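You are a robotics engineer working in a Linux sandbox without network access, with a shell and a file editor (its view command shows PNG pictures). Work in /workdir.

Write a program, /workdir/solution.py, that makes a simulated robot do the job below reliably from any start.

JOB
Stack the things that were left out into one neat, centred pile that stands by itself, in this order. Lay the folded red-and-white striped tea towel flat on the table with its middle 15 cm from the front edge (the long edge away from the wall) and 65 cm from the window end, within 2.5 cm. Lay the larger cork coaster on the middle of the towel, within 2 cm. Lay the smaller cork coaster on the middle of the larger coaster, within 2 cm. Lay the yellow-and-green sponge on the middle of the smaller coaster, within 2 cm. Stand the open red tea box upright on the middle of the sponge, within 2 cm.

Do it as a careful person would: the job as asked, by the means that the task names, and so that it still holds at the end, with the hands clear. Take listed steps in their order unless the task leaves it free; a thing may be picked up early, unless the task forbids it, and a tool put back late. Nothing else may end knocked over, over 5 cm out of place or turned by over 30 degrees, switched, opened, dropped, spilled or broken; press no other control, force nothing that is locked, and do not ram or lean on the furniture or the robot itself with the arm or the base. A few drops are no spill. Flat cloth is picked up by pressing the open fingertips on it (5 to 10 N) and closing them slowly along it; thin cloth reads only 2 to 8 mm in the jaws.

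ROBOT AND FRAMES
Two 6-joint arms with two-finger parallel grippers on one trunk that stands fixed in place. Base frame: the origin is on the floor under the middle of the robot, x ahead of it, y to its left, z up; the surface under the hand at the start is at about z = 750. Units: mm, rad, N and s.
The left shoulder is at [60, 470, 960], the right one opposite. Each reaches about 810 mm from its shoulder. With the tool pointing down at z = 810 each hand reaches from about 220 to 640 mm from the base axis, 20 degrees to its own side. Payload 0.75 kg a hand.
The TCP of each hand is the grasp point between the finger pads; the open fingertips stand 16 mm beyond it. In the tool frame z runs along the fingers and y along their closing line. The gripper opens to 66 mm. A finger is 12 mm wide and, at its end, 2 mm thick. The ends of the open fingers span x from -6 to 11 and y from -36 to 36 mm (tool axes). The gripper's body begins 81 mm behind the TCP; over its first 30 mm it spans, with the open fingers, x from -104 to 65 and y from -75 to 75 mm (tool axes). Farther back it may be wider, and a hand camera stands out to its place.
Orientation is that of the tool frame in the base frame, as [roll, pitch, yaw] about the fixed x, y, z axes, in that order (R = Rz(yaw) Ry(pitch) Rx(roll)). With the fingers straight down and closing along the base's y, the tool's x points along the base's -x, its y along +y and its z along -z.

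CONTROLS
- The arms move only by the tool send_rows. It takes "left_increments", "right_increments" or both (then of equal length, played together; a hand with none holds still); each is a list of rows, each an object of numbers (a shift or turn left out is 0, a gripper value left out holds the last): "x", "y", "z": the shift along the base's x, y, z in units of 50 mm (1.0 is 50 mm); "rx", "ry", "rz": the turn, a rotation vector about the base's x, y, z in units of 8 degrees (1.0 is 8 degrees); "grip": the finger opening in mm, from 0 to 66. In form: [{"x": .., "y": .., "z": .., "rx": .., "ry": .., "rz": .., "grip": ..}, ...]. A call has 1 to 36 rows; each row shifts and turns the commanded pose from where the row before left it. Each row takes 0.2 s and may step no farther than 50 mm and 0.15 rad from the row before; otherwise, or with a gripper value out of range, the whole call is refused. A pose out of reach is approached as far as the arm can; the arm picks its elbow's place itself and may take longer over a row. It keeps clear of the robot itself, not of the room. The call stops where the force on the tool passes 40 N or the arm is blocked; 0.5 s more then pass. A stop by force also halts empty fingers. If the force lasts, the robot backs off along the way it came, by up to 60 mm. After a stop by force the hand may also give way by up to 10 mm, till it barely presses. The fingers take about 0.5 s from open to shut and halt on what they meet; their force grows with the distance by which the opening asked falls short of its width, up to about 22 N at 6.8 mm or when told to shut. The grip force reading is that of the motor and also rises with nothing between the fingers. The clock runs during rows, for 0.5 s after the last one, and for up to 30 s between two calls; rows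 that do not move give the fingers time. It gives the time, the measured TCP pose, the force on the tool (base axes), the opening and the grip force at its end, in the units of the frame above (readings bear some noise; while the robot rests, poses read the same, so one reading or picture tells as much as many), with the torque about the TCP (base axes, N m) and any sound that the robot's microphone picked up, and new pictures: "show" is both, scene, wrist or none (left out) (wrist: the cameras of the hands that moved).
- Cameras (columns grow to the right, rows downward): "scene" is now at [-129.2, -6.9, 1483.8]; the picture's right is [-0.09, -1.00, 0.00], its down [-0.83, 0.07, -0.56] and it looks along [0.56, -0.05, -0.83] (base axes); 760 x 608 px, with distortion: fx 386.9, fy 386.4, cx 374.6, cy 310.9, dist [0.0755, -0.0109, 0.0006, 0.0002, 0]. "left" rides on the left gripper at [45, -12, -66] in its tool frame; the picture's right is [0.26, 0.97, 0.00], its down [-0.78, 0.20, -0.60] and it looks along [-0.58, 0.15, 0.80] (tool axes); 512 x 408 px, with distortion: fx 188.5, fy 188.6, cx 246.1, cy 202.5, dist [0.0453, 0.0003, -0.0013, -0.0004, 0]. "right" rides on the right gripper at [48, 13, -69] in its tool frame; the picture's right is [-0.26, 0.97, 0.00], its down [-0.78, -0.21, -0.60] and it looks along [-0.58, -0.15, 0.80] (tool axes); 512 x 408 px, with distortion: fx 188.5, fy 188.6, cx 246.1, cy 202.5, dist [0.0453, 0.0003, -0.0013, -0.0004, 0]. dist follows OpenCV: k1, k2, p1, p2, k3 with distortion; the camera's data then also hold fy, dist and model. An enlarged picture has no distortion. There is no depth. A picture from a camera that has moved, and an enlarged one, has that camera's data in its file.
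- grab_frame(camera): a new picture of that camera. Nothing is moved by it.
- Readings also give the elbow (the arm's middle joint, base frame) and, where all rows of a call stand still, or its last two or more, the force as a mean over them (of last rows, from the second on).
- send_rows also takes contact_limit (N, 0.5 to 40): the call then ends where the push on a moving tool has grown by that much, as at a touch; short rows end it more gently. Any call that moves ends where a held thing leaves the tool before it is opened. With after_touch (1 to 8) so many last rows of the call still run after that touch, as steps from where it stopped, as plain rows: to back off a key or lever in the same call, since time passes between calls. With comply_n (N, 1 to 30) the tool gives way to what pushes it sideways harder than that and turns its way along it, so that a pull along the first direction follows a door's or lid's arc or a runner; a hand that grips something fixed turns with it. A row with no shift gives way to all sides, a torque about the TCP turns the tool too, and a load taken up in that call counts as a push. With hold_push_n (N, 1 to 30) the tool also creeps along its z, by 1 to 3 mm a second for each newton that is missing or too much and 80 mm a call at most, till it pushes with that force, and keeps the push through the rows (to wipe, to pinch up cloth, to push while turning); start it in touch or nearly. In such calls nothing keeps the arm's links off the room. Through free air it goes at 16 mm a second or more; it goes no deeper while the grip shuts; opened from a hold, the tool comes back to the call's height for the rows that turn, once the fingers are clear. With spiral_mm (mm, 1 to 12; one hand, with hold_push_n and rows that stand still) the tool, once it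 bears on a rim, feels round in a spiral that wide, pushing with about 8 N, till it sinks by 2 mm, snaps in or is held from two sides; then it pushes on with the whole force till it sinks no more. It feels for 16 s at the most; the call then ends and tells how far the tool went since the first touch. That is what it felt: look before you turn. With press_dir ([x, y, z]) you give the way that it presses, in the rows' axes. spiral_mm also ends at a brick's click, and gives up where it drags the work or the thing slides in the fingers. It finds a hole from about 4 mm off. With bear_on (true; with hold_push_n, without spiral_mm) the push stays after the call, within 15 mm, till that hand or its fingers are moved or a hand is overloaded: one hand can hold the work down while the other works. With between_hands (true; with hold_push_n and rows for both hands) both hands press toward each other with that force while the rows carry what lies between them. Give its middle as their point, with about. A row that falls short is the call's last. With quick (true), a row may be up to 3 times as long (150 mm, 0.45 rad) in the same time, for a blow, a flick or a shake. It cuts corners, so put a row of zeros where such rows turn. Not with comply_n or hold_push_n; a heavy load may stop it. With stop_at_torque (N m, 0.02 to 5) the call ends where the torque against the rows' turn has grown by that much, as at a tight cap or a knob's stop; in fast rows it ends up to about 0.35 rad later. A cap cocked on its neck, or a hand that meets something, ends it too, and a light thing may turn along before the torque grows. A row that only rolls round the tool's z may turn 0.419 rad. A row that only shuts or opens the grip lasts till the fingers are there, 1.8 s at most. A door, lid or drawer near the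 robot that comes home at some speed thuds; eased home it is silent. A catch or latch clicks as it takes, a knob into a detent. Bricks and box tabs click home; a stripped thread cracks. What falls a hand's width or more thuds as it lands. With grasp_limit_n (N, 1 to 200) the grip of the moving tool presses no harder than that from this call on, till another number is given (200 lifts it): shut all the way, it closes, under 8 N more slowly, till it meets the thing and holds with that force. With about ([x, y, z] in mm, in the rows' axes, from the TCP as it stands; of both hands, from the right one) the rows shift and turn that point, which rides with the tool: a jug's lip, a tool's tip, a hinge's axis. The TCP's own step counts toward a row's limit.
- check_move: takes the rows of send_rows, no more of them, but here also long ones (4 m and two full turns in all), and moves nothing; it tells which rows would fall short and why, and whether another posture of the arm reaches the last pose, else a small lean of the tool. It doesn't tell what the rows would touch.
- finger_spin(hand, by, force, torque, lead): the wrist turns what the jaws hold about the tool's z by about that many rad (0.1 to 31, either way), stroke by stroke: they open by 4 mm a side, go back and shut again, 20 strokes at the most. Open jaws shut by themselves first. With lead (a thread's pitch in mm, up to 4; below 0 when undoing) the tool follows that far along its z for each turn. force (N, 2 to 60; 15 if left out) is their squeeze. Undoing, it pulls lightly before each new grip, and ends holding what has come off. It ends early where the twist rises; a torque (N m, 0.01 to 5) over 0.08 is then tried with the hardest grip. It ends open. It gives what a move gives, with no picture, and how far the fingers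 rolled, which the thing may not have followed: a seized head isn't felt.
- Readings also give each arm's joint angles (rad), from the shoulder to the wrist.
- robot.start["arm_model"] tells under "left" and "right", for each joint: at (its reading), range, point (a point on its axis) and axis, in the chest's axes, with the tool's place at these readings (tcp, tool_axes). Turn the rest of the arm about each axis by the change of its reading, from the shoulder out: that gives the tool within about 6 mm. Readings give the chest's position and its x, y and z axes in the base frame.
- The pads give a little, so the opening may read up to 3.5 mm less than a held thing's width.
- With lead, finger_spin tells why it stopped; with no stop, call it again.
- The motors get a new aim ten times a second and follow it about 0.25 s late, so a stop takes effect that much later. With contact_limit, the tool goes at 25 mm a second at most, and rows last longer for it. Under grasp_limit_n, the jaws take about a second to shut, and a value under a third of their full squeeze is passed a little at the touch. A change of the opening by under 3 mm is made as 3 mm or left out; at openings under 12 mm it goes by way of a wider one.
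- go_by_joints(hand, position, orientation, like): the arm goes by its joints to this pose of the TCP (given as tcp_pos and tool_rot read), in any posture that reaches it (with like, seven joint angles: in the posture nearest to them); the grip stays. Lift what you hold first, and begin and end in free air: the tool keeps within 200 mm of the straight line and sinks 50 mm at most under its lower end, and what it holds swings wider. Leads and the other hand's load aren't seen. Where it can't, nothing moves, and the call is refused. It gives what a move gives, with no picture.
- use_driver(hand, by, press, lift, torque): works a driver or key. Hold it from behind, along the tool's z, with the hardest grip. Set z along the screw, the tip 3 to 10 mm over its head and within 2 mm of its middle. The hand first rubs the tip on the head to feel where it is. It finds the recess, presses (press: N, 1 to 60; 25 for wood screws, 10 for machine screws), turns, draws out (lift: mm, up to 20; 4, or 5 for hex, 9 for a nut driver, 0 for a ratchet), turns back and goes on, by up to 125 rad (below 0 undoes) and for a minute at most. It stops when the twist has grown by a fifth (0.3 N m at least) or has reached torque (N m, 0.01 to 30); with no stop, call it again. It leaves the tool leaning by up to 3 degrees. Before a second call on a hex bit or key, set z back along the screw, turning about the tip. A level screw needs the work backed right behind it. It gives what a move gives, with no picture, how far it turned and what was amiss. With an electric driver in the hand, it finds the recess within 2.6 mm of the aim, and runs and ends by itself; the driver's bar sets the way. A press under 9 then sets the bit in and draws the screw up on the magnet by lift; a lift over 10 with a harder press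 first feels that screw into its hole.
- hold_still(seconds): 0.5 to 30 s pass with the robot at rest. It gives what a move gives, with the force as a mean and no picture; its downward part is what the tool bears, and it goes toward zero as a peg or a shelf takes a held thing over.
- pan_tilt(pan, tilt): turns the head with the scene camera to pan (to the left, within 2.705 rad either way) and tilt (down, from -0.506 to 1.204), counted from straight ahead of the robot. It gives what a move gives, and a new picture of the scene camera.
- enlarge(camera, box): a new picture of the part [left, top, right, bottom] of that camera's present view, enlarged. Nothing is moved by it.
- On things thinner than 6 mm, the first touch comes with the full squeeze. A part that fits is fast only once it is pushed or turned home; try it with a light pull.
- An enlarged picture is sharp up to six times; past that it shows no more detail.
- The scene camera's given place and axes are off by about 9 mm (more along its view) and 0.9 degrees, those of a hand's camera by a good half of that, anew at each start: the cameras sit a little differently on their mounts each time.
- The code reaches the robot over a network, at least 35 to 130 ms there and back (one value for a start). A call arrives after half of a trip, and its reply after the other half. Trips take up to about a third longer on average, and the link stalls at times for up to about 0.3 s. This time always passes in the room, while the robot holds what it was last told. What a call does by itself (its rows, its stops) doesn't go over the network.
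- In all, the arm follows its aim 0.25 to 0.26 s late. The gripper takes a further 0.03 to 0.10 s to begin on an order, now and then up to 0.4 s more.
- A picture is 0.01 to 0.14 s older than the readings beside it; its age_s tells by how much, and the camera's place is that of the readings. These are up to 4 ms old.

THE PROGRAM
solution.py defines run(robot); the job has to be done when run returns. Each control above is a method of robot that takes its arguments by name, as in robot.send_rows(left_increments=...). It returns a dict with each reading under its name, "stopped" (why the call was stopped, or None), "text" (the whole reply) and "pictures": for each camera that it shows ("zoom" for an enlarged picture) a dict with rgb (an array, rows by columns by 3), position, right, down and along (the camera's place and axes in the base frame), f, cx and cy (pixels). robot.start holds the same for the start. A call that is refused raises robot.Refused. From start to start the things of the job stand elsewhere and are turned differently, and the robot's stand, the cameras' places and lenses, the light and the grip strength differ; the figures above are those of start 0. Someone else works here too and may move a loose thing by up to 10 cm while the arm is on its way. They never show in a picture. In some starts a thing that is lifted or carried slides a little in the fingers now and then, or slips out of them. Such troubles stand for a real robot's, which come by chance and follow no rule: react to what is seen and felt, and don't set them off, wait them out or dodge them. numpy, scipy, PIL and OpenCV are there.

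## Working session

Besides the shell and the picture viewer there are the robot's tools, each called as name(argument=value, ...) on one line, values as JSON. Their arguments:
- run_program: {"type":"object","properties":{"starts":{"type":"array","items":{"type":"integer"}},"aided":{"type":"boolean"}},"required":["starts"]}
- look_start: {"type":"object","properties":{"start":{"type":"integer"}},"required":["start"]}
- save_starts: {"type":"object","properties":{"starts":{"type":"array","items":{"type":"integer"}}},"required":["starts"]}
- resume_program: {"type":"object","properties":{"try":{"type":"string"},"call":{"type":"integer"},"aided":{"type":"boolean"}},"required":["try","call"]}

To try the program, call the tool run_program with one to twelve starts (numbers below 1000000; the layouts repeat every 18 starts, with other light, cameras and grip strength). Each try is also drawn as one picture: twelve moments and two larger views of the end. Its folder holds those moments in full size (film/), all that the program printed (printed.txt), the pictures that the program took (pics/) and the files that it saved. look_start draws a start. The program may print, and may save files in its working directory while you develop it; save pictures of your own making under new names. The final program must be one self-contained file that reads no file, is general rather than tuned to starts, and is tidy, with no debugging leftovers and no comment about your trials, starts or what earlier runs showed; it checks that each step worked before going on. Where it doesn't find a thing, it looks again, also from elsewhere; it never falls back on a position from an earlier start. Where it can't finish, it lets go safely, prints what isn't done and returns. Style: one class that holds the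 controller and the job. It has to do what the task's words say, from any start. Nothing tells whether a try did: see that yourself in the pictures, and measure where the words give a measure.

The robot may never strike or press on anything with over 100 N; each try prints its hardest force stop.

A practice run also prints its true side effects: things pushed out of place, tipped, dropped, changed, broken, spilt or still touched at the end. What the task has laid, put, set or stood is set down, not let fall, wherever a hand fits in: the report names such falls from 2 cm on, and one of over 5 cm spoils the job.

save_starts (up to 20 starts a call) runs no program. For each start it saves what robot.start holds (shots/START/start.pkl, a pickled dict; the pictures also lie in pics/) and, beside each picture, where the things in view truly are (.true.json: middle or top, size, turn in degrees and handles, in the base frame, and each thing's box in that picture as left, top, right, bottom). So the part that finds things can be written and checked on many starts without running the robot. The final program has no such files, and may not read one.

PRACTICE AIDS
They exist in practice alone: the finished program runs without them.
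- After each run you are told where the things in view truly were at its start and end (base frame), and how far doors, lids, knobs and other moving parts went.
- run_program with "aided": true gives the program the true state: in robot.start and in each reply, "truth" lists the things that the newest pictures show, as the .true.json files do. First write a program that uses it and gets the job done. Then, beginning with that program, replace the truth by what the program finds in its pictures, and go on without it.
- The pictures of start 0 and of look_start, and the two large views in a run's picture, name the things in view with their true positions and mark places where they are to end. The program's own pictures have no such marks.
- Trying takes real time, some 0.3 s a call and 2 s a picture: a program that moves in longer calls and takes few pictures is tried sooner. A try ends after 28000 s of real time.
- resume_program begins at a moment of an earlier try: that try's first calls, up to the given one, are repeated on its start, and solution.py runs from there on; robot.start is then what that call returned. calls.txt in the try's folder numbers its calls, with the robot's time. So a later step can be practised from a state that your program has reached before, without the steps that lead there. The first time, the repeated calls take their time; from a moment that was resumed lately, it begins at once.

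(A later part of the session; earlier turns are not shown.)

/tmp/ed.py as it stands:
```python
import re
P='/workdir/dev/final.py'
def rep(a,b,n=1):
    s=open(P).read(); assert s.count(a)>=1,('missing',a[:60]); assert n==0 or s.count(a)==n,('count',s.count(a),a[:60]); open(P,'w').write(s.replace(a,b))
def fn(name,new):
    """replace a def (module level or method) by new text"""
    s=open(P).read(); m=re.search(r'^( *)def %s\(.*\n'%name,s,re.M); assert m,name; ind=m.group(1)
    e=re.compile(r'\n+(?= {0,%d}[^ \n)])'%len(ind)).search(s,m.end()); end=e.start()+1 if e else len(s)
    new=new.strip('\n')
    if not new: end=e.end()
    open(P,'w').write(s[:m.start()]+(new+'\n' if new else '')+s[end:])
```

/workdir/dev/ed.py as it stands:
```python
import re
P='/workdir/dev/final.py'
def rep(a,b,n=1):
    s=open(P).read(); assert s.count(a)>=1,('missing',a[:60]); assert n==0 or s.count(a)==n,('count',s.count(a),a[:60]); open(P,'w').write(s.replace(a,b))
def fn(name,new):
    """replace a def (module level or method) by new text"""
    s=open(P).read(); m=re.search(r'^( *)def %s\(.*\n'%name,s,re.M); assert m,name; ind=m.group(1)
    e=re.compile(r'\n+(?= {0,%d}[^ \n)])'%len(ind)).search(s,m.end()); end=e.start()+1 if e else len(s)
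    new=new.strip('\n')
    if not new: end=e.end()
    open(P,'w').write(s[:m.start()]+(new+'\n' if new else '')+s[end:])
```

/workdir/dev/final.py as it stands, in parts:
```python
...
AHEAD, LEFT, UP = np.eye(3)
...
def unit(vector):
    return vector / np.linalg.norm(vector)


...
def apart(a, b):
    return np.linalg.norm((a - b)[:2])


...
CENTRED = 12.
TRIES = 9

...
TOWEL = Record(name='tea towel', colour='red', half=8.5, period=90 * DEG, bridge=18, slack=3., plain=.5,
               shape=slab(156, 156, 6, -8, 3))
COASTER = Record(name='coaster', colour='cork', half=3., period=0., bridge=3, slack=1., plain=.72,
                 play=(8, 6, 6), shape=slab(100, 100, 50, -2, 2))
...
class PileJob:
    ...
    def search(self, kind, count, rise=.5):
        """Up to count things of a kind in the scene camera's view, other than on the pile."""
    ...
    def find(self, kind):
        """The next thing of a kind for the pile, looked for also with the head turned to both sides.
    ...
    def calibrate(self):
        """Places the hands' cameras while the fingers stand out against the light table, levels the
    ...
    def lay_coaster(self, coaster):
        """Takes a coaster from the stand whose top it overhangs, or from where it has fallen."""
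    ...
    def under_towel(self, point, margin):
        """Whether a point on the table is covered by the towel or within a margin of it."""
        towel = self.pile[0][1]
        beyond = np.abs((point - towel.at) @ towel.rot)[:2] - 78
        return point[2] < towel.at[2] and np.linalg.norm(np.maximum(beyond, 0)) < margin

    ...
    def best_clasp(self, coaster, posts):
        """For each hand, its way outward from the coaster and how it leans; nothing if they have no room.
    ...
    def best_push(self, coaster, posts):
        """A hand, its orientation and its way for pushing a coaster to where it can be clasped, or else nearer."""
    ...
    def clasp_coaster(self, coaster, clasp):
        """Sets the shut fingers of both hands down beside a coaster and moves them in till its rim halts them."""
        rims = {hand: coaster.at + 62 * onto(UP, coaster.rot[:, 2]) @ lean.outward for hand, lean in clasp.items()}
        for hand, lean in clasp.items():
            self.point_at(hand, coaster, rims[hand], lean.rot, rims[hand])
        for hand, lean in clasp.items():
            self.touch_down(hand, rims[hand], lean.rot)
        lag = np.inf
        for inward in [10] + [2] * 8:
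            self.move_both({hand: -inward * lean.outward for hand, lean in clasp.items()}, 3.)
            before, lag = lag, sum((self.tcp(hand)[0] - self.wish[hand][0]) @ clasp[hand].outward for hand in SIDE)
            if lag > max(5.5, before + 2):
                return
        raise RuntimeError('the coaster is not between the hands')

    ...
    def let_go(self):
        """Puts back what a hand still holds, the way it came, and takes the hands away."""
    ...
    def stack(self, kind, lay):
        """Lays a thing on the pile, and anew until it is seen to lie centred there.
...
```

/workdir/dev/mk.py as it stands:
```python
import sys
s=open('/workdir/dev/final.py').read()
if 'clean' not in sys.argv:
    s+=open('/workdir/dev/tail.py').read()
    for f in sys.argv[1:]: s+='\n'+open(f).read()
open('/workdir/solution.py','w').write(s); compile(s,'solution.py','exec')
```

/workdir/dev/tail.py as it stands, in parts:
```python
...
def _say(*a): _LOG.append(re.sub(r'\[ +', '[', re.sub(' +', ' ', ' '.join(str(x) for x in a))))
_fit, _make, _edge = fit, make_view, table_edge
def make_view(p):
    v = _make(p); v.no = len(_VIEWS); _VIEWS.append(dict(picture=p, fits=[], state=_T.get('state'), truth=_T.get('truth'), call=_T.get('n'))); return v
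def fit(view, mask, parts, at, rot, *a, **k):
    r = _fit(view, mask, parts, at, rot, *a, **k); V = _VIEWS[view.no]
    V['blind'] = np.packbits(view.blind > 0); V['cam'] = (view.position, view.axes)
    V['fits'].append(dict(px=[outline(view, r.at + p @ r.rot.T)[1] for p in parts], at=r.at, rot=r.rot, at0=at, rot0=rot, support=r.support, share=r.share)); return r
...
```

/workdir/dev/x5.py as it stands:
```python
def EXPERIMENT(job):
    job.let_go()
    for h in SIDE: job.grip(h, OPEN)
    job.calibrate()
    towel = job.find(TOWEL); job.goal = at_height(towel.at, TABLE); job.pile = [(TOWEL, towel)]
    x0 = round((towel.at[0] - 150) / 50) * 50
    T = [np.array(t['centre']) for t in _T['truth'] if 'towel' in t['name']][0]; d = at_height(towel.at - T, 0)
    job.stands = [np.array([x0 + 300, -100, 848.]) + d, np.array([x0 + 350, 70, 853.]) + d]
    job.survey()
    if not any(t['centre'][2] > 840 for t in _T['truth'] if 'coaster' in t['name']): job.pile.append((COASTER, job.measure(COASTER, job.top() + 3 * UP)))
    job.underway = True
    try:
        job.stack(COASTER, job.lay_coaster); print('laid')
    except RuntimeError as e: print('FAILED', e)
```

```bash
cd /workdir/dev; cat > /tmp/t.py <<'EOF'
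import sys,time; sys.path.insert(0,'/workdir/dev')
import numpy as np, final as F
from final import *
def show(x0):
    j=object.__new__(PileJob); j.goal=np.array([x0+150,50,750.])
    stands=[np.array([x0+300,-100,848.]),np.array([x0+350,70,853.])]
    real=[np.array([x0+310,-82,0.]),np.array([x0+368,70,0.])]
    posts=stands+[np.array([x0+120,-247+k,828.]) for k in (-40,0,40)]
    ys=range(210,-191,-20)
    print('x0',x0,'y from 210 to -190')
    for x in range(x0+370,x0+90,-20):
        row=''
        for y in ys:
            at=np.array([x,y,753.])
            if min(apart(at,real[0])-91,apart(at,real[1])-85,*(apart(at,p)-80 for p in posts[2:]))<0: row+=' #'; continue
            j.pile=[(TOWEL,Record(at=j.goal+8*UP,rot=np.eye(3)))]
            if j.under_towel(at,1): row+=' T'; continue
            if j.best_clasp(Record(at=at,rot=np.eye(3)),posts): row+=' .'; continue
            j.pile=[(TOWEL,Record(at=j.goal+[-30,100,8],rot=np.eye(3)))]
            s=' ?'
            for i in range(5):
                if j.best_clasp(Record(at=at,rot=np.eye(3)),posts): s=' %d'%i; break
                try: h,rot,st,e=j.best_push(Record(at=at,rot=np.eye(3)),posts)
                except RuntimeError as x_: s=' X';break
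                at=e+52*unit(e-st)
            row+=s
        print(x,row,flush=True)
for x0 in map(int,sys.argv[1:]): show(x0)
EOF
(python3 /tmp/t.py 250 > /tmp/a.txt &  python3 /tmp/t.py 300 > /tmp/b.txt; wait); cat /tmp/a.txt /tmp/b.txt
```

```text
x0 250 y from 210 to -190
620  2 1 X # # # # # # # # # # # # # # # # X 2
600  1 1 1 # # # # # # # # # # # # # # # # X 2
580  1 1 1 1 # # # # # # # # # # # # # # # # ?
560  1 1 1 1 # # # # # # # # # # # # # # # # 2
540  1 1 1 1 . . # # # X X # # # # # # # # # 2
520  1 1 1 . . . . . 1 X X # # # # # # # # X 1
500  1 1 1 . . . . . . 1 X X # # # # # # # 1 1
480  1 1 0 0 . . . 0 0 0 . 1 . # # # # . . . 1
460  1 0 0 0 0 T T T T T T T . . 1 1 . . . . .
440  1 . 1 1 1 T T T T T T T 0 . 1 1 1 . . # #
420  . . 1 1 1 T T T T T T T 0 0 1 1 1 1 # # #
400  . . . 1 1 T T T T T T T 0 0 . . . 1 # # #
380  . . . X X T T T T T T T 0 0 . . . # # # #
360  . . . . . T T T T T T T 0 0 . . . # # # #
x0 300 y from 210 to -190
670  3 X X # # # # # # # # # # # # # # # # X X
650  2 3 X # # # # # # # # # # # # # # # # X X
630  2 1 2 X # # # # # # # # # # # # # # # # X
610  1 1 1 2 # # # # # # # # # # # # # # # # 3
590  1 1 1 1 1 2 # # # X X # # # # # # # # # 3
570  1 1 1 1 1 . . . X X X # # # # # # # # X 3
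550  1 1 1 1 0 . . 0 . X X X # # # # # # # 3 2
530  1 1 1 1 0 0 0 0 0 0 . 1 . # # # # . 2 1 2
510  1 1 1 0 0 T T T T T T T . . 2 1 . . . 2 X
490  2 1 2 1 1 T T T T T T T 0 0 1 1 2 . . # #
470  2 2 1 2 1 T T T T T T T 0 0 1 1 1 1 # # #
450  2 2 2 1 1 T T T T T T T 0 0 1 . 1 1 # # #
430  . . X X X T T T T T T T 0 0 . . . # # # #
410  . . . . . T T T T T T T 0 0 . . . # # # #
```

```bash
cd /workdir/dev; cat > x8.py <<'EOF'
def EXPERIMENT(job):
    job.calibrate()
    ty = job.find(TOWEL).at[1]
    job.stack(TOWEL, job.lay_towel)
    spot = job.goal + ([85, -62, 0] if ty > 330 else [112, -18, 0] if ty > 250 else [50, -140, 0])
    job.top = lambda: spot
    job.lay_coaster(job.find(COASTER)); job.let_go(); del job.top
    job.underway = True; _say('== laid at', spot); print('spot', spot)
    try:
        job.stack(COASTER, job.lay_coaster); print('laid')
    except RuntimeError as e: print('FAILED', e)
EOF
python3 mk.py x8.py
```

```text
(no output)
```

run_program(starts=[5,6,8], aided=true)

```text
start 5: the program ran to its end; ended at 70 s after 52 calls; force stops 1, the hardest at 40 N; side effects: mat is still touched; tea towel is still touched; picture: runs/052_start5/film.png
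truly, at the start (base frame, mm): folded tea towel middle [350.0, 365.0, 758.0], turned -118.0 degrees; table top [630.0, 150.0, 750.0], turned -90.0 degrees; coaster middle [550.0, -100.0, 848.0], turned -90.0 degrees; coaster middle [600.0, 70.0, 853.0], turned -90.0 degrees; sponge middle [595.0, 218.0, 766.0]; tea box middle [369.0, -362.0, 789.0], turned -90.0 degrees; mug middle [560.0, -82.0, 797.0], turned 90.0 degrees; blue ice cream ball middle [613.0, -220.0, 779.0], turned -10.0 degrees; green ice cream ball middle [631.0, -188.0, 779.0], turned -50.0 degrees; milk jug middle [618.0, 70.0, 800.0], turned 0.0 degrees; blue ice cream ball middle [630.0, -208.0, 767.0], turned 110.0 degrees; small bowl middle [650.0, -220.0, 773.0], turned -90.0 degrees; green ice cream ball middle [650.0, -221.0, 767.0], turned -90.0 degrees; green ice cream ball middle [668.0, -188.0, 779.0], turned -90.0 degrees; green ice cream ball middle [649.0, -245.0, 767.0], turned -50.0 degrees; green ice cream ball middle [671.0, -208.0, 767.0], turned 30.0 degrees
truly, at the end (base frame, mm): folded tea towel middle [403.0, 49.0, 757.0], turned -100.0 degrees; table top [630.0, 150.0, 750.0], turned -90.0 degrees; coaster middle [489.0, -12.0, 779.0], turned -82.0 degrees; coaster middle [600.0, 70.0, 853.0], turned -90.0 degrees; sponge middle [595.0, 218.0, 766.0]; tea box middle [369.0, -362.0, 789.0], turned -90.0 degrees; milk jug middle [618.0, 70.0, 800.0], turned 0.0 degrees; mug middle [560.0, -82.0, 797.0], turned 90.0 degrees; green ice cream ball middle [631.0, -188.0, 779.0], turned -50.0 degrees; blue ice cream ball middle [613.0, -220.0, 779.0], turned -10.0 degrees; blue ice cream ball middle [630.0, -208.0, 767.0], turned 110.0 degrees; green ice cream ball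 middle [650.0, -195.0, 767.0], turned 70.0 degrees; green ice cream ball middle [668.0, -188.0, 779.0], turned -90.0 degrees; green ice cream ball middle [628.0, -233.0, 767.0], turned 150.0 degrees; small bowl middle [650.0, -220.0, 773.0], turned -90.0 degrees; green ice cream ball middle [650.0, -221.0, 767.0], turned -90.0 degrees
e 529, in move
    if not self.play({hand: plan.rows}):
           ~~~~~~~~~^^^^^^^^^^^^^^^^^^^
  File "solution.py", line 494, in play
    raise RuntimeError('an arm was stopped (%s)' % reply['stopped'])
RuntimeError: an arm was stopped (stopped in row 7 (left hand): the force on the tool passed its limit at 40 N (the readings are from after the stop); the commanded pose is now the measured one)

start 6: the program ran to its end; ended at 57 s after 44 calls; force stops 0; side effects: mat was dropped, not set down; coaster was let fall 9 cm into its place; picture: runs/052_start6/film.png
truly, at the start (base frame, mm): folded tea towel middle [352.0, 271.0, 758.0], turned 10.0 degrees; table top [630.0, 150.0, 750.0], turned -90.0 degrees; coaster middle [550.0, -100.0, 848.0], turned -90.0 degrees; coaster middle [600.0, 70.0, 853.0], turned -90.0 degrees; sponge middle [564.0, 308.0, 766.0]; tea box middle [308.0, -153.0, 789.0], turned -90.0 degrees; mug middle [560.0, -82.0, 797.0], turned 90.0 degrees; blue ice cream ball middle [613.0, -220.0, 779.0], turned -10.0 degrees; green ice cream ball middle [631.0, -188.0, 779.0], turned -50.0 degrees; milk jug middle [618.0, 70.0, 800.0], turned 0.0 degrees; blue ice cream ball middle [630.0, -208.0, 767.0], turned 110.0 degrees; small bowl middle [650.0, -220.0, 773.0], turned -90.0 degrees; green ice cream ball middle [668.0, -188.0, 779.0], turned -90.0 degrees; green ice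 cream ball middle [650.0, -220.0, 767.0], turned -90.0 degrees; green ice cream ball middle [649.0, -245.0, 767.0], turned -50.0 degrees; green ice cream ball middle [671.0, -208.0, 767.0], turned 30.0 degrees
truly, at the end (base frame, mm): folded tea towel middle [398.0, 50.0, 758.0], turned 2.0 degrees; coaster middle [458.0, 29.0, 770.0], turned -107.0 degrees; coaster middle [596.0, 63.0, 853.0], turned -83.0 degrees; sponge middle [564.0, 308.0, 766.0]; tea box middle [308.0, -153.0, 789.0], turned -90.0 degrees; milk jug middle [618.0, 70.0, 800.0], turned 0.0 degrees; mug middle [560.0, -82.0, 797.0], turned 90.0 degrees; green ice cream ball middle [631.0, -188.0, 779.0], turned -50.0 degrees; green ice cream ball middle [668.0, -188.0, 779.0], turned -90.0 degrees; blue ice cream ball middle [613.0, -220.0, 779.0], turned -10.0 degrees; small bowl middle [650.0, -220.0, 773.0], turned -90.0 degrees; green ice cream ball middle [671.0, -208.0, 767.0], turned 30.0 degrees; green ice cream ball middle [650.0, -220.0, 767.0], turned -90.0 degrees; opened yoghurt bottle middle [715.0, 350.0, 799.0], turned 80.0 degrees; blue ice cream ball middle [687.0, -221.0, 779.0], turned -130.0 degrees; mug middle [570.0, 445.0, 797.0], turned 110.0 degrees
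truly, parts that move: window handle turns from 0 (shut) to 90 (open) degrees: 0 at the start, 0 to 0 on the way, 0 at the end
d, tip, rot, step)
    ~~~~~~~~~^^^^^^^^^^^^^^^^^^^^^^
  File "solution.py", line 1240, in g
    try: r = f(self, *a, **k)
             ~^^^^^^^^^^^^^^^
  File "solution.py", line 530, in move
    self.check_hold(hand)
    ~~~~~~~~~~~~~~~^^^^^^
  File "solution.py", line 478, in check_hold
    raise RuntimeError('the %s hand has lost its hold' % hand)
RuntimeError: the left hand has lost its hold

start 8: the program ran to its end; ended at 362 s after 261 calls; force stops 0; side effects: none; picture: runs/052_start8/film.png
truly, at the start (base frame, mm): folded tea towel middle [312.0, 232.0, 758.0], turned -93.0 degrees; table top [630.0, 150.0, 750.0], turned -90.0 degrees; coaster middle [550.0, -100.0, 848.0], turned -90.0 degrees; coaster middle [600.0, 70.0, 853.0], turned -90.0 degrees; sponge middle [468.0, 344.0, 766.0]; tea box middle [299.0, -278.0, 789.0], turned -90.0 degrees; mug middle [560.0, -82.0, 797.0], turned 90.0 degrees; mug middle [570.0, 445.0, 797.0], turned 110.0 degrees; milk jug middle [618.0, 70.0, 800.0], turned 0.0 degrees; blue ice cream ball middle [613.0, -220.0, 779.0], turned -10.0 degrees; green ice cream ball middle [631.0, -188.0, 779.0], turned -50.0 degrees; opened yoghurt bottle middle [715.0, 350.0, 799.0], turned 80.0 degrees; blue ice cream ball middle [630.0, -208.0, 767.0], turned 110.0 degrees; tall glass middle [590.0, 550.0, 825.0], turned -90.0 degrees; green ice cream ball middle [668.0, -188.0, 779.0], turned -90.0 degrees; small bowl middle [650.0, -220.0, 773.0], turned -90.0 degrees
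truly, at the end (base frame, mm): folded tea towel middle [406.0, 50.0, 758.0], turned -92.0 degrees; table top [630.0, 150.0, 750.0], turned -90.0 degrees; coaster middle [401.0, 51.0, 770.0], turned -74.0 degrees; coaster middle [600.0, 70.0, 853.0], turned -90.0 degrees; sponge middle [468.0, 344.0, 766.0]; tea box middle [299.0, -278.0, 789.0], turned -90.0 degrees; window handle middle [246.0, -699.0, 1287.0], turned to 0.0 degrees (shut 0.0, open 90.0); mug middle [570.0, 445.0, 797.0], turned 110.0 degrees; tall glass middle [590.0, 550.0, 825.0], turned -90.0 degrees; cocoa biscuit middle [605.0, -459.0, 761.0], turned -90.0 degrees; cocoa biscuit middle [605.0, -511.0, 761.0], turned -86.0 degrees; pint glass middle [569.0, 661.0, 825.0], turned -90.0 degrees; side plate middle [625.0, -485.0, 760.0], turned -90.0 degrees; cocoa biscuit middle [645.0, -459.0, 761.0], turned -94.0 degrees; cocoa biscuit middle [645.0, -511.0, 761.0], turned -86.0 degrees
truly, parts that move: window handle turns from 0 (shut) to 90 (open) degrees: 0 at the start, 0 to 0 on the way, 0 at the end
spot [454.9 -97.  750. ]
Looking again, as the coaster has not come along.
Looking again, as the coaster has not come along.
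laid
```

```bash
cd /workdir; sed -n '/laid at/,$p' runs/052_start8/log.txt | grep -E "^==|^!!|both|measure coaster.*<| STOP" | grep -v "point_at\|let_go\|lay_coaster" | cut -c1-170 | head -90
```

```text
== laid at [454.9 -97. 750. ]
 v23 measure coaster exp [619.2 62.9 838. ] <[604.7 60.1 849.1] yaw 10 tilt 0.1 sup 1.00 sh 1.00> TRUE [600.0, 70.0, 853.0] yaw -90.0 tilt 0
 v24 measure coaster exp [619.2 62.9 838. ] <[603.1 60. 847.2] yaw 34 tilt 96.0 sup 1.00 sh 1.00> TRUE [600.0, 70.0, 853.0] yaw -90.0 tilt 0
 v25 measure coaster exp [434.2 -94. 774.5] <[453.8 -98.9 748.4] yaw 45 tilt 75.0 sup 0.96 sh 0.96> TRUE [452.0, -89.0, 753.0] yaw -76.0 tilt 0
 v26 measure coaster exp [434.2 -94. 774.5] <[458.5 -99.9 746.3] yaw -167 tilt 0.8 sup 0.98 sh 0.98> TRUE [452.0, -89.0, 753.0] yaw -76.0 tilt 0
== lay_flat_coaster <[458.5 -99.9 746.3] yaw -167 tilt 0.8 sup 0.98 sh 0.98>
 v29 measure coaster exp [458.5 -99.9 746.3] <[458.7 -99.9 745.9] yaw -167 tilt 1.0 sup 0.98 sh 0.98> TRUE [452.0, -89.0, 753.0] yaw -76.0 tilt 0
== clasp_coaster <[458.7 -99.9 745.9] yaw -167 tilt 1.0 sup 0.98 sh 0.98> l out [0.5 0.9] z [13.9 -51.3 -84.7] w 4 r out [-0.5 -0.9] z [18.7 32.4 -92.7] w 8
 #79 both l [489. -54.8 748.4] [4.1 0.2 5.7] F [-17. 18. 6.]
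 #79 both r [434.2 -147.1 742.9] [1.5 -2.1 4.8] F [-17. -17. 13.]
 #80 both l [487.9 -56.3 748.3] [4. 0.4 5.6] F [-18. 19. 6.]
 #80 both r [435.9 -145.2 742.8] [2.2 -1.9 4.7] F [-19. -17. 13.]
 #81 both l [486.7 -57.6 748.1] [3.8 0.9 5.4] F [-18. 19. 5.]
 #81 both r [437. -144.1 742.5] [2.2 -2.6 4.4] F [-19. -17. 14.]
 #82 both l [487.3 -58. 747.5] [5.4 2.1 4.8] F [-19. 22. 6.]
 #82 both r [437.7 -143.2 742.8] [2. -3.4 4.7] F [-21. -19. 14.]
 #83 both l [480.4 -54.9 778.7] [-1.2 5. -5.8] F [18. -18. -10.]
 #83 both r [436.6 -139.9 782.5] [0.8 -0.2 1.2] F [-2. -3. -10.]
 v34 measure coaster exp [458.7 -99.9 788.5] <[441.9 -92. 766.4] yaw -3 tilt 2.0 sup 0.83 sh 0.70> TRUE [451.0, -83.0, 753.0] yaw -71.0 tilt 0
!! lay_flat_coaster RuntimeError('the coaster has not come along')
 v38 measure coaster exp [619.8 63.1 837.3] <[604.8 60.1 849. ] yaw 10 tilt 0.1 sup 1.00 sh 1.00> TRUE [600.0, 70.0, 853.0] yaw -90.0 tilt 0
 v39 measure coaster exp [619.8 63.1 837.3] <[603.1 60. 847.2] yaw 33 tilt 96.0 sup 1.00 sh 1.00> TRUE [600.0, 70.0, 853.0] yaw -90.0 tilt 0
 v40 measure coaster exp [435.7 -89.1 770.9] <[454.3 -93.9 745.9] yaw 50 tilt 74.5 sup 0.97 sh 0.97> TRUE [451.0, -83.0, 753.0] yaw -71.0 tilt 0
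 v41 measure coaster exp [435.7 -89.1 770.9] <[456.7 -94.4 746.7] yaw -170 tilt 0.9 sup 0.99 sh 0.99> TRUE [451.0, -83.0, 753.0] yaw -71.0 tilt 0
== lay_flat_coaster <[456.7 -94.4 746.7] yaw -170 tilt 0.9 sup 0.99 sh 0.99>
 v44 measure coaster exp [456.7 -94.4 746.7] <[456.8 -94.3 746.6] yaw -169 tilt 0.8 sup 1.00 sh 1.00> TRUE [451.0, -83.0, 753.0] yaw -71.0 tilt 0
== clasp_coaster <[456.8 -94.3 746.6] yaw -169 tilt 0.8 sup 1.00 sh 1.00> l out [0.5 0.9] z [13.9 -51.3 -84.7] w 10 r out [-0.5 -0.9] z [18.7 32.4 -92.7] w 9
 #118 both l [487.9 -47.9 746.7] [4.9 1.4 3.5] F [-17. 19. 6.]
 #118 both r [432. -141.7 743.7] [1.2 -2.4 4.7] F [-17. -16. 14.]
 #119 both l [486.6 -49. 746.4] [4.6 2. 3.2] F [-15. 17. 5.]
 #119 both r [433.2 -140.3 743.4] [1.4 -2.7 4.4] F [-18. -16. 13.]
 #120 both l [485.9 -50.5 746. ] [4.9 2.2 2.8] F [-17. 20. 6.]
 #120 both r [434.7 -138.4 743.7] [1.9 -2.6 4.7] F [-18. -19. 16.]
 #121 both l [486.4 -51.4 746.2] [6.4 3.1 3. ] F [-18. 22. 7.]
 #121 both r [435. -138.1 743.6] [1.2 -4. 4.6] F [-22. -20. 17.]
 #122 both l [481.1 -53.4 783.5] [1.2 1. -1. ] F [-0. -0. -10.]
 #122 both r [434. -134.6 781.6] [0.1 -0.5 0.2] F [-1. -2. -9.]
 v49 measure coaster exp [456.8 -94.3 788.5] <[440.2 -88.9 768.3] yaw -2 tilt 2.2 sup 0.85 sh 0.70> TRUE [450.0, -80.0, 753.0] yaw -71.0 tilt 0
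!! lay_flat_coaster RuntimeError('the coaster has not come along')
 v53 measure coaster exp [619.4 63. 837.7] <[604.7 60.1 849.1] yaw 10 tilt 0.1 sup 1.00 sh 1.00> TRUE [600.0, 70.0, 853.0] yaw -90.0 tilt 0
 v54 measure coaster exp [619.4 63. 837.7] <[603.1 60. 847.2] yaw 34 tilt 96.0 sup 1.00 sh 1.00> TRUE [600.0, 70.0, 853.0] yaw -90.0 tilt 0
 v55 measure coaster exp [440.4 -87.6 764.4] <[454.2 -90.9 745.5] yaw 47 tilt 74.4 sup 0.95 sh 0.95> TRUE [450.0, -80.0, 753.0] yaw -71.0 tilt 0
 v56 measure coaster exp [440.4 -87.6 764.4] <[456. -91.2 747.1] yaw -166 tilt 0.8 sup 0.96 sh 0.96> TRUE [450.0, -80.0, 753.0] yaw -71.0 tilt 0
== lay_flat_coaster <[456. -91.2 747.1] yaw -166 tilt 0.8 sup 0.96 sh 0.96>
 v59 measure coaster exp [456. -91.2 747.1] <[456.8 -91.4 746.1] yaw -165 tilt 1.0 sup 0.99 sh 0.99> TRUE [450.0, -80.0, 753.0] yaw -71.0 tilt 0
== make_room <[456.8 -91.4 746.1] yaw -165 tilt 1.0 sup 0.99 sh 0.99>
== slide_towel <[403.5 43.4 758. ] yaw -0 tilt 0.2 sup 0.96 sh 0.96> [374.9 143. 750. ]
 v69 measure coaster exp [619.3 63.1 837.7] <[604.8 60.1 849. ] yaw -10 tilt 0.1 sup 1.00 sh 1.00> TRUE [600.0, 70.0, 853.0] yaw -90.0 tilt 0
 v70 measure coaster exp [619.3 63.1 837.7] <[603.1 60. 847.2] yaw 33 tilt 96.0 sup 1.00 sh 1.00> TRUE [600.0, 70.0, 853.0] yaw -90.0 tilt 0
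 v71 measure coaster exp [431.1 -85.6 776.2] <[451.3 -90.3 749.2] yaw 48 tilt 74.9 sup 0.98 sh 0.98> TRUE [450.0, -80.0, 753.0] yaw -71.0 tilt 0
 v72 measure coaster exp [431.1 -85.6 776.2] <[453.6 -90.7 750.2] yaw -165 tilt 0.3 sup 0.99 sh 0.99> TRUE [450.0, -80.0, 753.0] yaw -71.0 tilt 0
== lay_flat_coaster <[453.6 -90.7 750.2] yaw -165 tilt 0.3 sup 0.99 sh 0.99>
 v75 measure coaster exp [453.6 -90.7 750.2] <[454.2 -90.8 749.5] yaw -166 tilt 0.5 sup 1.00 sh 1.00> TRUE [450.0, -80.0, 753.0] yaw -71.0 tilt 0
== clasp_coaster <[454.2 -90.8 749.5] yaw -166 tilt 0.5 sup 1.00 sh 1.00> l out [0. 1.] z [19.3 -37.5 -90.7] w 12 r out [0. -1.] z [0. 53. -84.8] w 12
 #185 both l [458.4 -38.5 749.3] [4. 0.4 3.6] F [-17. 22. 8.]
 #185 both r [458.6 -147.9 746.4] [4.2 -5. 4.2] F [-16. -15. 12.]
 #186 both l [458.7 -40.1 749.5] [4.3 0.8 3.8] F [-16. 22. 7.]
 #186 both r [459.2 -145.8 746.3] [4.8 -4.9 4.1] F [-15. -15. 13.]
 #187 both l [458.6 -41.1 749.3] [4.2 1.8 3.6] F [-15. 22. 7.]
 #187 both r [460. -143.9 746.1] [5.5 -5. 3.9] F [-16. -16. 13.]
 #188 both l [459.5 -41.2 749.3] [5.1 3.6 3.7] F [-18. 26. 10.]
 #188 both r [461.4 -143.2 746.2] [6.9 -6.3 4. ] F [-15. -16. 13.]
 #189 both l [457.1 -39.5 778.2] [2.9 5. -6.2] F [-1. 5. -10.]
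 #189 both r [456.9 -141.9 779.8] [2.5 -4.9 -1.6] F [16. 4. -9.]
 v80 measure coaster exp [454.2 -90.8 788.5] <[448.5 -90.9 786.1] yaw 1 tilt 2.7 sup 1.00 sh 0.57> TRUE [449.0, -82.0, 784.0] yaw -72.0 tilt 3
 #192 both l [378.5 200.5 784. ] [3.4 2.7 -3.1] F [12. -4. -8.]
 #192 both r [383. 98.2 779.3] [7.7 -7.5 -4.5] F [-19. -32. 3.]
 v81 measure coaster exp [369.4 151.7 788.6] <[377.3 152.9 784.3] yaw 1 tilt 1.9 sup 0.98 sh 0.79> TRUE [373.0, 162.0, 788.0] yaw -70.0 tilt 2
 #194 both l [371.3 200.3 776.9] [4. 3.5 -2.2] F [3. 6. 7.]
 #194 both r [375.4 98.1 771.8] [8. -6.4 -4.2] F [20. 20. -8.]
 #195 both l [370.7 217.2 779.7] [3.3 -1.4 0.6] F [11. -8. -9.]
 #195 both r [367.1 84.5 777.5] [-0.2 1.8 1.4] F [18. 23. -8.]
 v83 measure coaster exp [369.4 151.7 769.5] <[364. 151.8 769.1] yaw 4 tilt 0.2 sup 0.97 sh 0.97> TRUE [362.0, 162.0, 770.0] yaw -74.0 tilt 0
== slide_towel <[369.4 151.7 758. ] yaw -1 tilt 0.2> [404.9 43. 750. ]
 v91 measure coaster exp [404.8 40.5 769.5] <[396.6 50.8 769.2] yaw -2 tilt 0.2 sup 0.96 sh 0.96> TRUE [395.0, 61.0, 770.0] yaw -74.0 tilt 0
== lay_flat_coaster <[396.6 50.8 769.2] yaw -2 tilt 0.2 sup 0.96 sh 0.96>
 v94 measure coaster exp [396.6 50.8 769.2] <[398.4 51. 766.6] yaw -2 tilt 0.5 sup 0.97 sh 0.97> TRUE [395.0, 61.0, 770.0] yaw -74.0 tilt 0
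== clasp_coaster <[398.4 51. 766.6] yaw -2 tilt 0.5 sup 0.97 sh 0.97> l out [0. 1.] z [0. -37.5 -92.7] w 12 r out [0. -1.] z [19.3 37.5 -90.7] w 12
 #244 both l [402.1 104.1 761.4] [3.5 1.2 2.3] F [-12. 12. 7.]
 #244 both r [400.8 -2.1 765. ] [2.2 -1.1 2. ] F [-13. -17. 6.]
 #245 both l [402.6 102.3 761.2] [4. 1.4 2.1] F [-13. 12. 7.]
 #245 both r [400.9 -0.1 765.2] [2.3 -1.1 2.2] F [-13. -18. 6.]
 #246 both l [402.6 101.7 761.1] [4. 2.7 2. ] F [-13. 14. 6.]
 #246 both r [401.1 0.8 764.8] [2.6 -2.2 1.8] F [-13. -18. 7.]
 #247 both l [403.6 101.4 760.2] [5. 4.4 1.2] F [-14. 17. 8.]
 #247 both r [401.7 1.1 764. ] [3.2 -3.8 1. ] F [-14. -22. 7.]
 #248 both l [403.1 102.8 778.3] [4.6 5.6 -3.1] F [-2. 7. -11.]
 #248 both r [403.1 1.7 782.2] [4.5 -3.2 -2.4] F [8. 4. -10.]
 v99 measure coaster exp [398.4 51. 788.6] <[399.4 51.3 786. ] yaw -1 tilt 0.6 sup 1.00 sh 0.55> TRUE [399.0, 62.0, 785.0] yaw -73.0 tilt 1
 #250 both l [408.1 90.8 782.3] [4.2 4.6 -0.8] F [-14. 15. 3.]
```

```bash
cd /workdir/dev; cat > /tmp/e.py <<'EOF'
from ed import *
rep("for inward in [10] + [2] * 8:", "for inward in [11] + [1.5] * 10:")
rep("if lag > max(5.5, before + 2):", "if lag > max(7.5, before + 1.5):")
rep("TRIES = 9", "TRIES = 12")
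EOF
PYTHONPATH=. python3 /tmp/e.py
sed 's/^    job.underway = True/    job.underway = True\n    orig, n = job.best_clasp, [0]\n    def bc(coaster, posts):\n        if hasattr(coaster, "share") and n[0] < 2: n[0] += 1; return {}\n        return orig(coaster, posts)\n    job.best_clasp = bc/' x5.py > x9.py; python3 mk.py x9.py; grep -n -B3 "laid at" ../runs/052_start8/log.txt | cut -c1-120; sed -n 50,58p ../runs/052_start8/calls.txt | tr '\n' ';'
```

```text
51- #52 swing_to l [401.7 -44.2 966. ] [0.4 0.1 -0.3] F [-0. -0. -10.] op 66.0 0.1 [58 25 81 -11 33 104]
52-== let_go
53- #53 swing_to l [320.7 429.7 1054.9] [0.7 -0.3 -0.1] F [13. -2. 5.] op 66.0 0.0 [9 -18 106 0 91 9]
54:== laid at [454.9 -97. 750. ]
50 72.3 s send_rows;51 74.2 s send_rows;52 76.2 s go_by_joints;53 78.3 s go_by_joints;54 79.4 s pan_tilt;55 80.2 s enlarge;56 80.5 s enlarge;57 80.7 s enlarge;58 80.9 s enlarge;
```

resume_program(try="052_start8", call=53, aided=true)

```text
start 8: the program ran to its end; ended at 366 s after 211 calls; force stops 0; side effects: none; picture: runs/053_start8/film.png
truly, at the start (base frame, mm): folded tea towel middle [312.0, 232.0, 758.0], turned -93.0 degrees; table top [630.0, 150.0, 750.0], turned -90.0 degrees; coaster middle [550.0, -100.0, 848.0], turned -90.0 degrees; coaster middle [600.0, 70.0, 853.0], turned -90.0 degrees; sponge middle [468.0, 344.0, 766.0]; tea box middle [299.0, -278.0, 789.0], turned -90.0 degrees; mug middle [560.0, -82.0, 797.0], turned 90.0 degrees; mug middle [570.0, 445.0, 797.0], turned 110.0 degrees; milk jug middle [618.0, 70.0, 800.0], turned 0.0 degrees; blue ice cream ball middle [613.0, -220.0, 779.0], turned -10.0 degrees; green ice cream ball middle [631.0, -188.0, 779.0], turned -50.0 degrees; opened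 yoghurt bottle middle [715.0, 350.0, 799.0], turned 80.0 degrees; blue ice cream ball middle [630.0, -208.0, 767.0], turned 110.0 degrees; tall glass middle [590.0, 550.0, 825.0], turned -90.0 degrees; green ice cream ball middle [668.0, -188.0, 779.0], turned -90.0 degrees; small bowl middle [650.0, -220.0, 773.0], turned -90.0 degrees
truly, at the end (base frame, mm): folded tea towel middle [414.0, 51.0, 758.0], turned -91.0 degrees; table top [630.0, 150.0, 750.0], turned -90.0 degrees; coaster middle [406.0, 43.0, 770.0], turned -78.0 degrees; coaster middle [600.0, 70.0, 853.0], turned -90.0 degrees; sponge middle [468.0, 344.0, 766.0]; tea box middle [299.0, -278.0, 789.0], turned -90.0 degrees; window handle middle [246.0, -699.0, 1287.0], turned to 0.0 degrees (shut 0.0, open 90.0); mug middle [570.0, 445.0, 797.0], turned 110.0 degrees; tall glass middle [590.0, 550.0, 825.0], turned -90.0 degrees; cocoa biscuit middle [605.0, -459.0, 761.0], turned -90.0 degrees; pint glass middle [569.0, 661.0, 825.0], turned -90.0 degrees; cocoa biscuit middle [605.0, -511.0, 761.0], turned -86.0 degrees; side plate middle [625.0, -485.0, 760.0], turned -90.0 degrees; cocoa biscuit middle [645.0, -459.0, 761.0], turned -94.0 degrees
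truly, parts that move: window handle turns from 0 (shut) to 90 (open) degrees: 0 at the start, 0 to 0 on the way, 0 at the end
laid
```

```bash
cd /workdir; grep -E "^==|^!!|both| STOP|look" runs/053_start8/log.txt | grep -v "let_go\|lay_coaster" | cut -c1-150 | head -48
```

```text
== lay_flat_coaster <[457.5 -99.2 747.3] yaw -169 tilt 0.8 sup 0.99 sh 0.99>
== make_room <[457.4 -99.1 747.4] yaw -169 tilt 0.8 sup 1.00 sh 1.00>
== slide_towel <[407.2 40.6 757.9] yaw -0 tilt 0.2 sup 0.96 sh 0.96> [377.2 140.6 750. ]
 v18 look tea towel off [-2.6 6.9 1.8] skew [-2.7 -0.6 1.6] sup 0.83 sh 0.74 mount 0.70 [-1.8 -5. 6.8]
== lay_flat_coaster <[456. -98.8 749.3] yaw -167 tilt 0.6 sup 1.00 sh 1.00>
== make_room <[456.9 -99. 748.2] yaw -163 tilt 0.7 sup 0.99 sh 0.99>
== point_at right <[456.9 -99. 748.2] yaw -163 tilt 0.7 sup 0.99 sh 0.99> [456.9 -165. 748.2]
 v34 look coaster off [-7.1 -1.9 1.4] skew [-1.2 -1. -0. ] sup 0.99 sh 0.99 mount 0.63 [-4.6 -1.5 9.7]
 v35 look coaster off [-4.5 -2.4 2.7] skew [-0.2 -1.4 -0. ] sup 0.95 sh 0.68 mount 0.63 [-4.6 -1.5 9.7]
 #57 both l [317.5 431.6 1054.8] [-2.6 1.6 -0.2] F [5. -0. -1.]
 #57 both r [459.2 -120.5 748.5] [2.3 0.5 4.3] F [-14. -18. 7.]
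 #58 both l [317.4 431.6 1054.9] [-2.7 1.6 -0.1] F [5. -0. -0.]
 #58 both r [455.8 -128.8 774.3] [-1. 0.1 0.1] F [13. 17. -9.]
== lay_flat_coaster <[456.5 -65.6 747. ] yaw -165 tilt 0.9 sup 1.00 sh 1.00>
== clasp_coaster <[456.1 -65.4 747.5] yaw -166 tilt 0.8 sup 1.00 sh 1.00> l out [0.3 1. ] z [14.3 -25.3 -95.7] w 12 r out [-0.3 -1. ] z [13.7 51.2 -84
== point_at left <[456.1 -65.4 747.5] yaw -166 tilt 0.8 sup 1.00 sh 1.00> [472.1 -5.5 747.9]
 v46 look coaster off [-2.5 9.1 3.5] skew [-1.9 -1.3 -0. ] sup 0.98 sh 0.81 mount 0.70 [-1.8 -5. 6.8]
 v47 look coaster off [-7.2 10.9 4.2] skew [-1.3 0.1 -0. ] sup 0.98 sh 0.80 mount 0.70 [-1.8 -5. 6.8]
== point_at right <[456.1 -65.4 747.5] yaw -166 tilt 0.8 sup 1.00 sh 1.00> [440. -125.3 747. ]
 v48 look coaster off [1.6 6.2 8.1] skew [-1.3 -3.6 -0. ] sup 1.00 sh 1.00 mount 0.69 [-4.6 -0.7 8.5]
 v49 look coaster off [3.4 5.7 8.2] skew [-1.7 -4.1 -0. ] sup 1.00 sh 0.78 mount 0.69 [-4.6 -0.7 8.5]
 #91 both l [472.7 -13.3 746.1] [3.5 2.8 2.2] F [-19. 23. 7.]
 #91 both r [445.1 -118.6 744.7] [2.2 -3.9 4.6] F [-17. -16. 16.]
 #92 both l [472.9 -13.9 746. ] [4. 3.6 2.1] F [-17. 25. 7.]
 #92 both r [445.9 -117.1 744.5] [2.6 -3.8 4.4] F [-18. -17. 15.]
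 #93 both l [472.9 -15.6 746. ] [4.3 3.5 2.1] F [-18. 25. 7.]
 #93 both r [446.7 -115.5 744.6] [2.9 -3.7 4.5] F [-16. -17. 13.]
 #94 both l [473.2 -16.9 746. ] [5. 3.6 2.1] F [-18. 24. 8.]
 #94 both r [446.9 -114.5 744.6] [2.8 -4.1 4.5] F [-18. -18. 14.]
 #95 both l [473.3 -16.8 746. ] [5.6 5.1 2.1] F [-20. 29. 9.]
 #95 both r [448. -114.5 744.5] [3.4 -5.6 4.5] F [-17. -18. 14.]
 #96 both l [472.2 -15.8 780.9] [4.5 6. -3.8] F [-0. 4. -8.]
 #96 both r [444.7 -113.7 777. ] [0.3 -4.7 -4.4] F [8. 2. -11.]
 #99 both l [391.6 196.7 784.5] [3.5 5.2 -1.8] F [14. -5. -6.]
 #99 both r [368.2 96.7 773.5] [3.4 -7.3 -9.4] F [-13. -26. 3.]
 #101 both l [390.1 198.2 772.8] [3.5 6.8 -2.3] F [5. 5. 8.]
 #101 both r [365.5 98.3 763.3] [2.3 -5.7 -8.5] F [-1. -9. 6.]
 #102 both l [393.1 212.1 774.7] [0.8 -0.4 -0.5] F [12. -8. -8.]
 #102 both r [358.4 84.6 770.9] [0.8 1.5 -1.1] F [14. 21. -8.]
== slide_towel <[371.8 149.3 758.1] yaw 0 tilt 0.2> [407.2 40.6 750. ]
 v54 look tea towel off [-3.9 5.8 1.8] skew [-2.4 -0.2 1.8] sup 0.81 sh 0.72 mount 0.70 [-1.8 -5. 6.8]
== lay_flat_coaster <[401.8 56.3 769.2] yaw 1 tilt 0.1 sup 0.96 sh 0.96>
== clasp_coaster <[404.3 56.6 765.7] yaw 3 tilt 0.5 sup 0.98 sh 0.98> l out [0. 1.] z [0. -37.5 -92.7] w 12 r out [0. -1.] z [19.3 37.5 -90.7] w 12
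== point_at left <[404.3 56.6 765.7] yaw 3 tilt 0.5 sup 0.98 sh 0.98> [404.3 118.6 765.2]
 v64 look coaster off [-3.4 10.8 2.2] skew [-0.7 -1.4 0. ] sup 0.99 sh 0.99 mount 0.70 [-1.8 -5. 6.8]
 v65 look coaster off [-7. 10.3 2.8] skew [-0.5 -0.9 0. ] sup 0.97 sh 0.78 mount 0.70 [-1.8 -5. 6.8]
== point_at right <[404.3 56.6 765.7] yaw 3 tilt 0.5 sup 0.98 sh 0.98> [404.3 -5.4 766.2]
 v66 look coaster off [2.5 1.8 0.8] skew [-1.1 -3. 0. ] sup 0.98 sh 0.98 mount 0.69 [-4.6 -0.7 8.5]
```

```bash
cd /workdir; cat runs/0{16,17,19,20,28,29,30,49}*/printed.txt | grep -i "again" | cut -c1-90 | sort | uniq -c | sort -rn; python3 - <<'EOF'
import glob,re,numpy as np,collections
D=collections.defaultdict(list)
for f in glob.glob('/workdir/runs/0[2345]*/log.txt'):
    for l in open(f):
        m=re.search(r'look (.*) off \[([^\]]*)\]',l)
        if m: D[m.group(1)].append((round(float(np.linalg.norm(np.array(m.group(2).split(),float)))),f.split('/')[-2]))
for k,v in D.items(): print(k,len(v),np.percentile([a for a,_ in v],[50,90,99]),sorted(v)[-5:])
EOF
```

```text
      9 Looking again, as the left hand has lost its hold.
      6 Looking again, as the coaster is not where it was.
      5 Looking again, as the tea towel is not where it was.
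      4 Looking again, as the hands have no room at the coaster.
      3 Trying again: the sponge is not to be seen
      3 Trying again: the right arm was stopped (stopped in row 4 (right hand): the force on the t
      3 Looking again, as the right hand has lost its hold.
      2 Trying again: the left hand has lost its hold
      2 Trying again: the coaster is not where it was
      2 Looking again, as the left arm was stopped (stopped in row 5 (left hand): the force on the
      1 Trying again: the tea box is not where it was
      1 Trying again: the table's edge is not to be seen
      1 Trying again: the coaster is not on the pile
      1 Looking again, as the tea box is not where it was.
coaster 474 [13. 28. 52.] [(52, '049_start78'), (54, '049_start78'), (59, '049_start78'), (59, '049_start78'), (60, '049_start78')]
tea towel 74 [13.   21.7  33.81] [(25, '029_start72'), (29, '026_start58'), (32, '026_start58'), (33, '049_start83'), (36, '049_start84')]
sponge 88 [ 9.   15.   27.13] [(23, '020_start64'), (23, '020_start64'), (23, '020_start64'), (27, '049_start78'), (28, '049_start78')]
```

```bash
cd /workdir; grep -E "look |pinch|watch|set_down" runs/049_start78/log.txt | cut -c1-170; python3 - <<'EOF'
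import glob,re,numpy as np
for f in sorted(glob.glob('/workdir/runs/0[234]*/log.txt')):
    v=[round(float(np.linalg.norm(np.array(m.split(),float)))) for m in re.findall(r'look coaster off \[([^\]]*)\]',open(f).read())]
    if v and max(v)>33: print(f.split('/')[-2],v)
EOF
```

```text
== pinch_coaster left <[541. -111.5 848.5] yaw 3 tilt 0.0 sup 0.99 sh 0.99> -1.1065523634514909
 v15 look coaster off [45.2 33.4 -16.7] skew [-2.4 -2.9 0. ] sup 0.99 sh 0.99 mount 0.68 [-1.8 4.8 9.6]
 v16 look coaster off [50.6 30.5 -12. ] skew [-1.8 -2.1 0. ] sup 0.99 sh 0.99 mount 0.68 [-1.8 4.8 9.6]
 v17 look coaster off [50.1 29.1 -11.1] skew [-1.5 -2. -0. ] sup 0.98 sh 0.98 mount 0.68 [-1.8 4.8 9.6]
== set_down_coaster left <[0. 0. 41.] yaw 0 tilt 90.0> -0.8726646259971648
 watch <[-21.7 -12.3 53.5] yaw 4 tilt 94.9>
 watch <[-22.3 -14.6 54.1] yaw 4 tilt 94.8>
== pinch_coaster left <[593.1 58.5 851.7] yaw -3 tilt 0.0 sup 1.00 sh 1.00> -0.8842840205814976
 v24 look coaster off [36.6 33.4 -17. ] skew [-2.1 -4.1 -0. ] sup 0.99 sh 0.99 mount 0.68 [-1.8 4.8 9.6]
 v25 look coaster off [40. 33.3 -15.4] skew [-1.8 -3.3 0. ] sup 0.94 sh 0.94 mount 0.68 [-1.8 4.8 9.6]
 v26 look coaster off [39. 31.3 -13.9] skew [-1.8 -3.1 0. ] sup 0.95 sh 0.95 mount 0.68 [-1.8 4.8 9.6]
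== set_down_coaster left <[0. 0. 41.] yaw 0 tilt 90.0> -0.8726646259971648
 watch <[-12.9 -5.9 43.8] yaw 3 tilt 93.2>
 watch <[-14.4 -6.7 45.7] yaw 2 tilt 93.0>
 v37 look sponge off [7.4 27.4 -0.7] skew [-0.6 -2.4 -3. ] sup 0.96 sh 0.81 mount 0.68 [-1.8 4.8 9.6]
 v38 look sponge off [11. 24.3 -0.5] skew [-1.6 -4.2 -3.7] sup 0.99 sh 0.73 mount 0.68 [-1.8 4.8 9.6]
 watch <[-37.1 6.3 -1.8] yaw 127 tilt 159.0>
 watch <[-37.2 5.1 -0.3] yaw 125 tilt 158.3>
 v47 look sponge off [5.1 19.7 -0.2] skew [2. 5. -4.9] sup 0.98 sh 0.98 mount 0.69 [3.3 -1. -0.8]
 watch <[5.7 -26.2 9. ] yaw 179 tilt 152.0>
 watch <[4.6 -28.1 9.8] yaw 179 tilt 152.4>
020_start54 [39, 38, 38, 37, 37, 37]
020_start57 [37, 34, 32, 37, 35, 33]
020_start60 [46, 46, 44, 38, 36, 35]
026_start54 [38, 39, 38]
027_start54 [37, 37, 36, 13, 16, 6, 6]
027_start58 [11, 11, 11, 12, 12, 19, 20, 11, 12, 25, 24, 11, 18, 13, 12, 14, 13, 18, 22, 10, 10, 10, 13, 14, 22, 25, 15, 14, 28, 32, 15, 14, 28, 32, 11, 14, 32, 35]
041_start28 [35, 33, 32]
049_start78 [59, 60, 59, 52, 54, 52]
```

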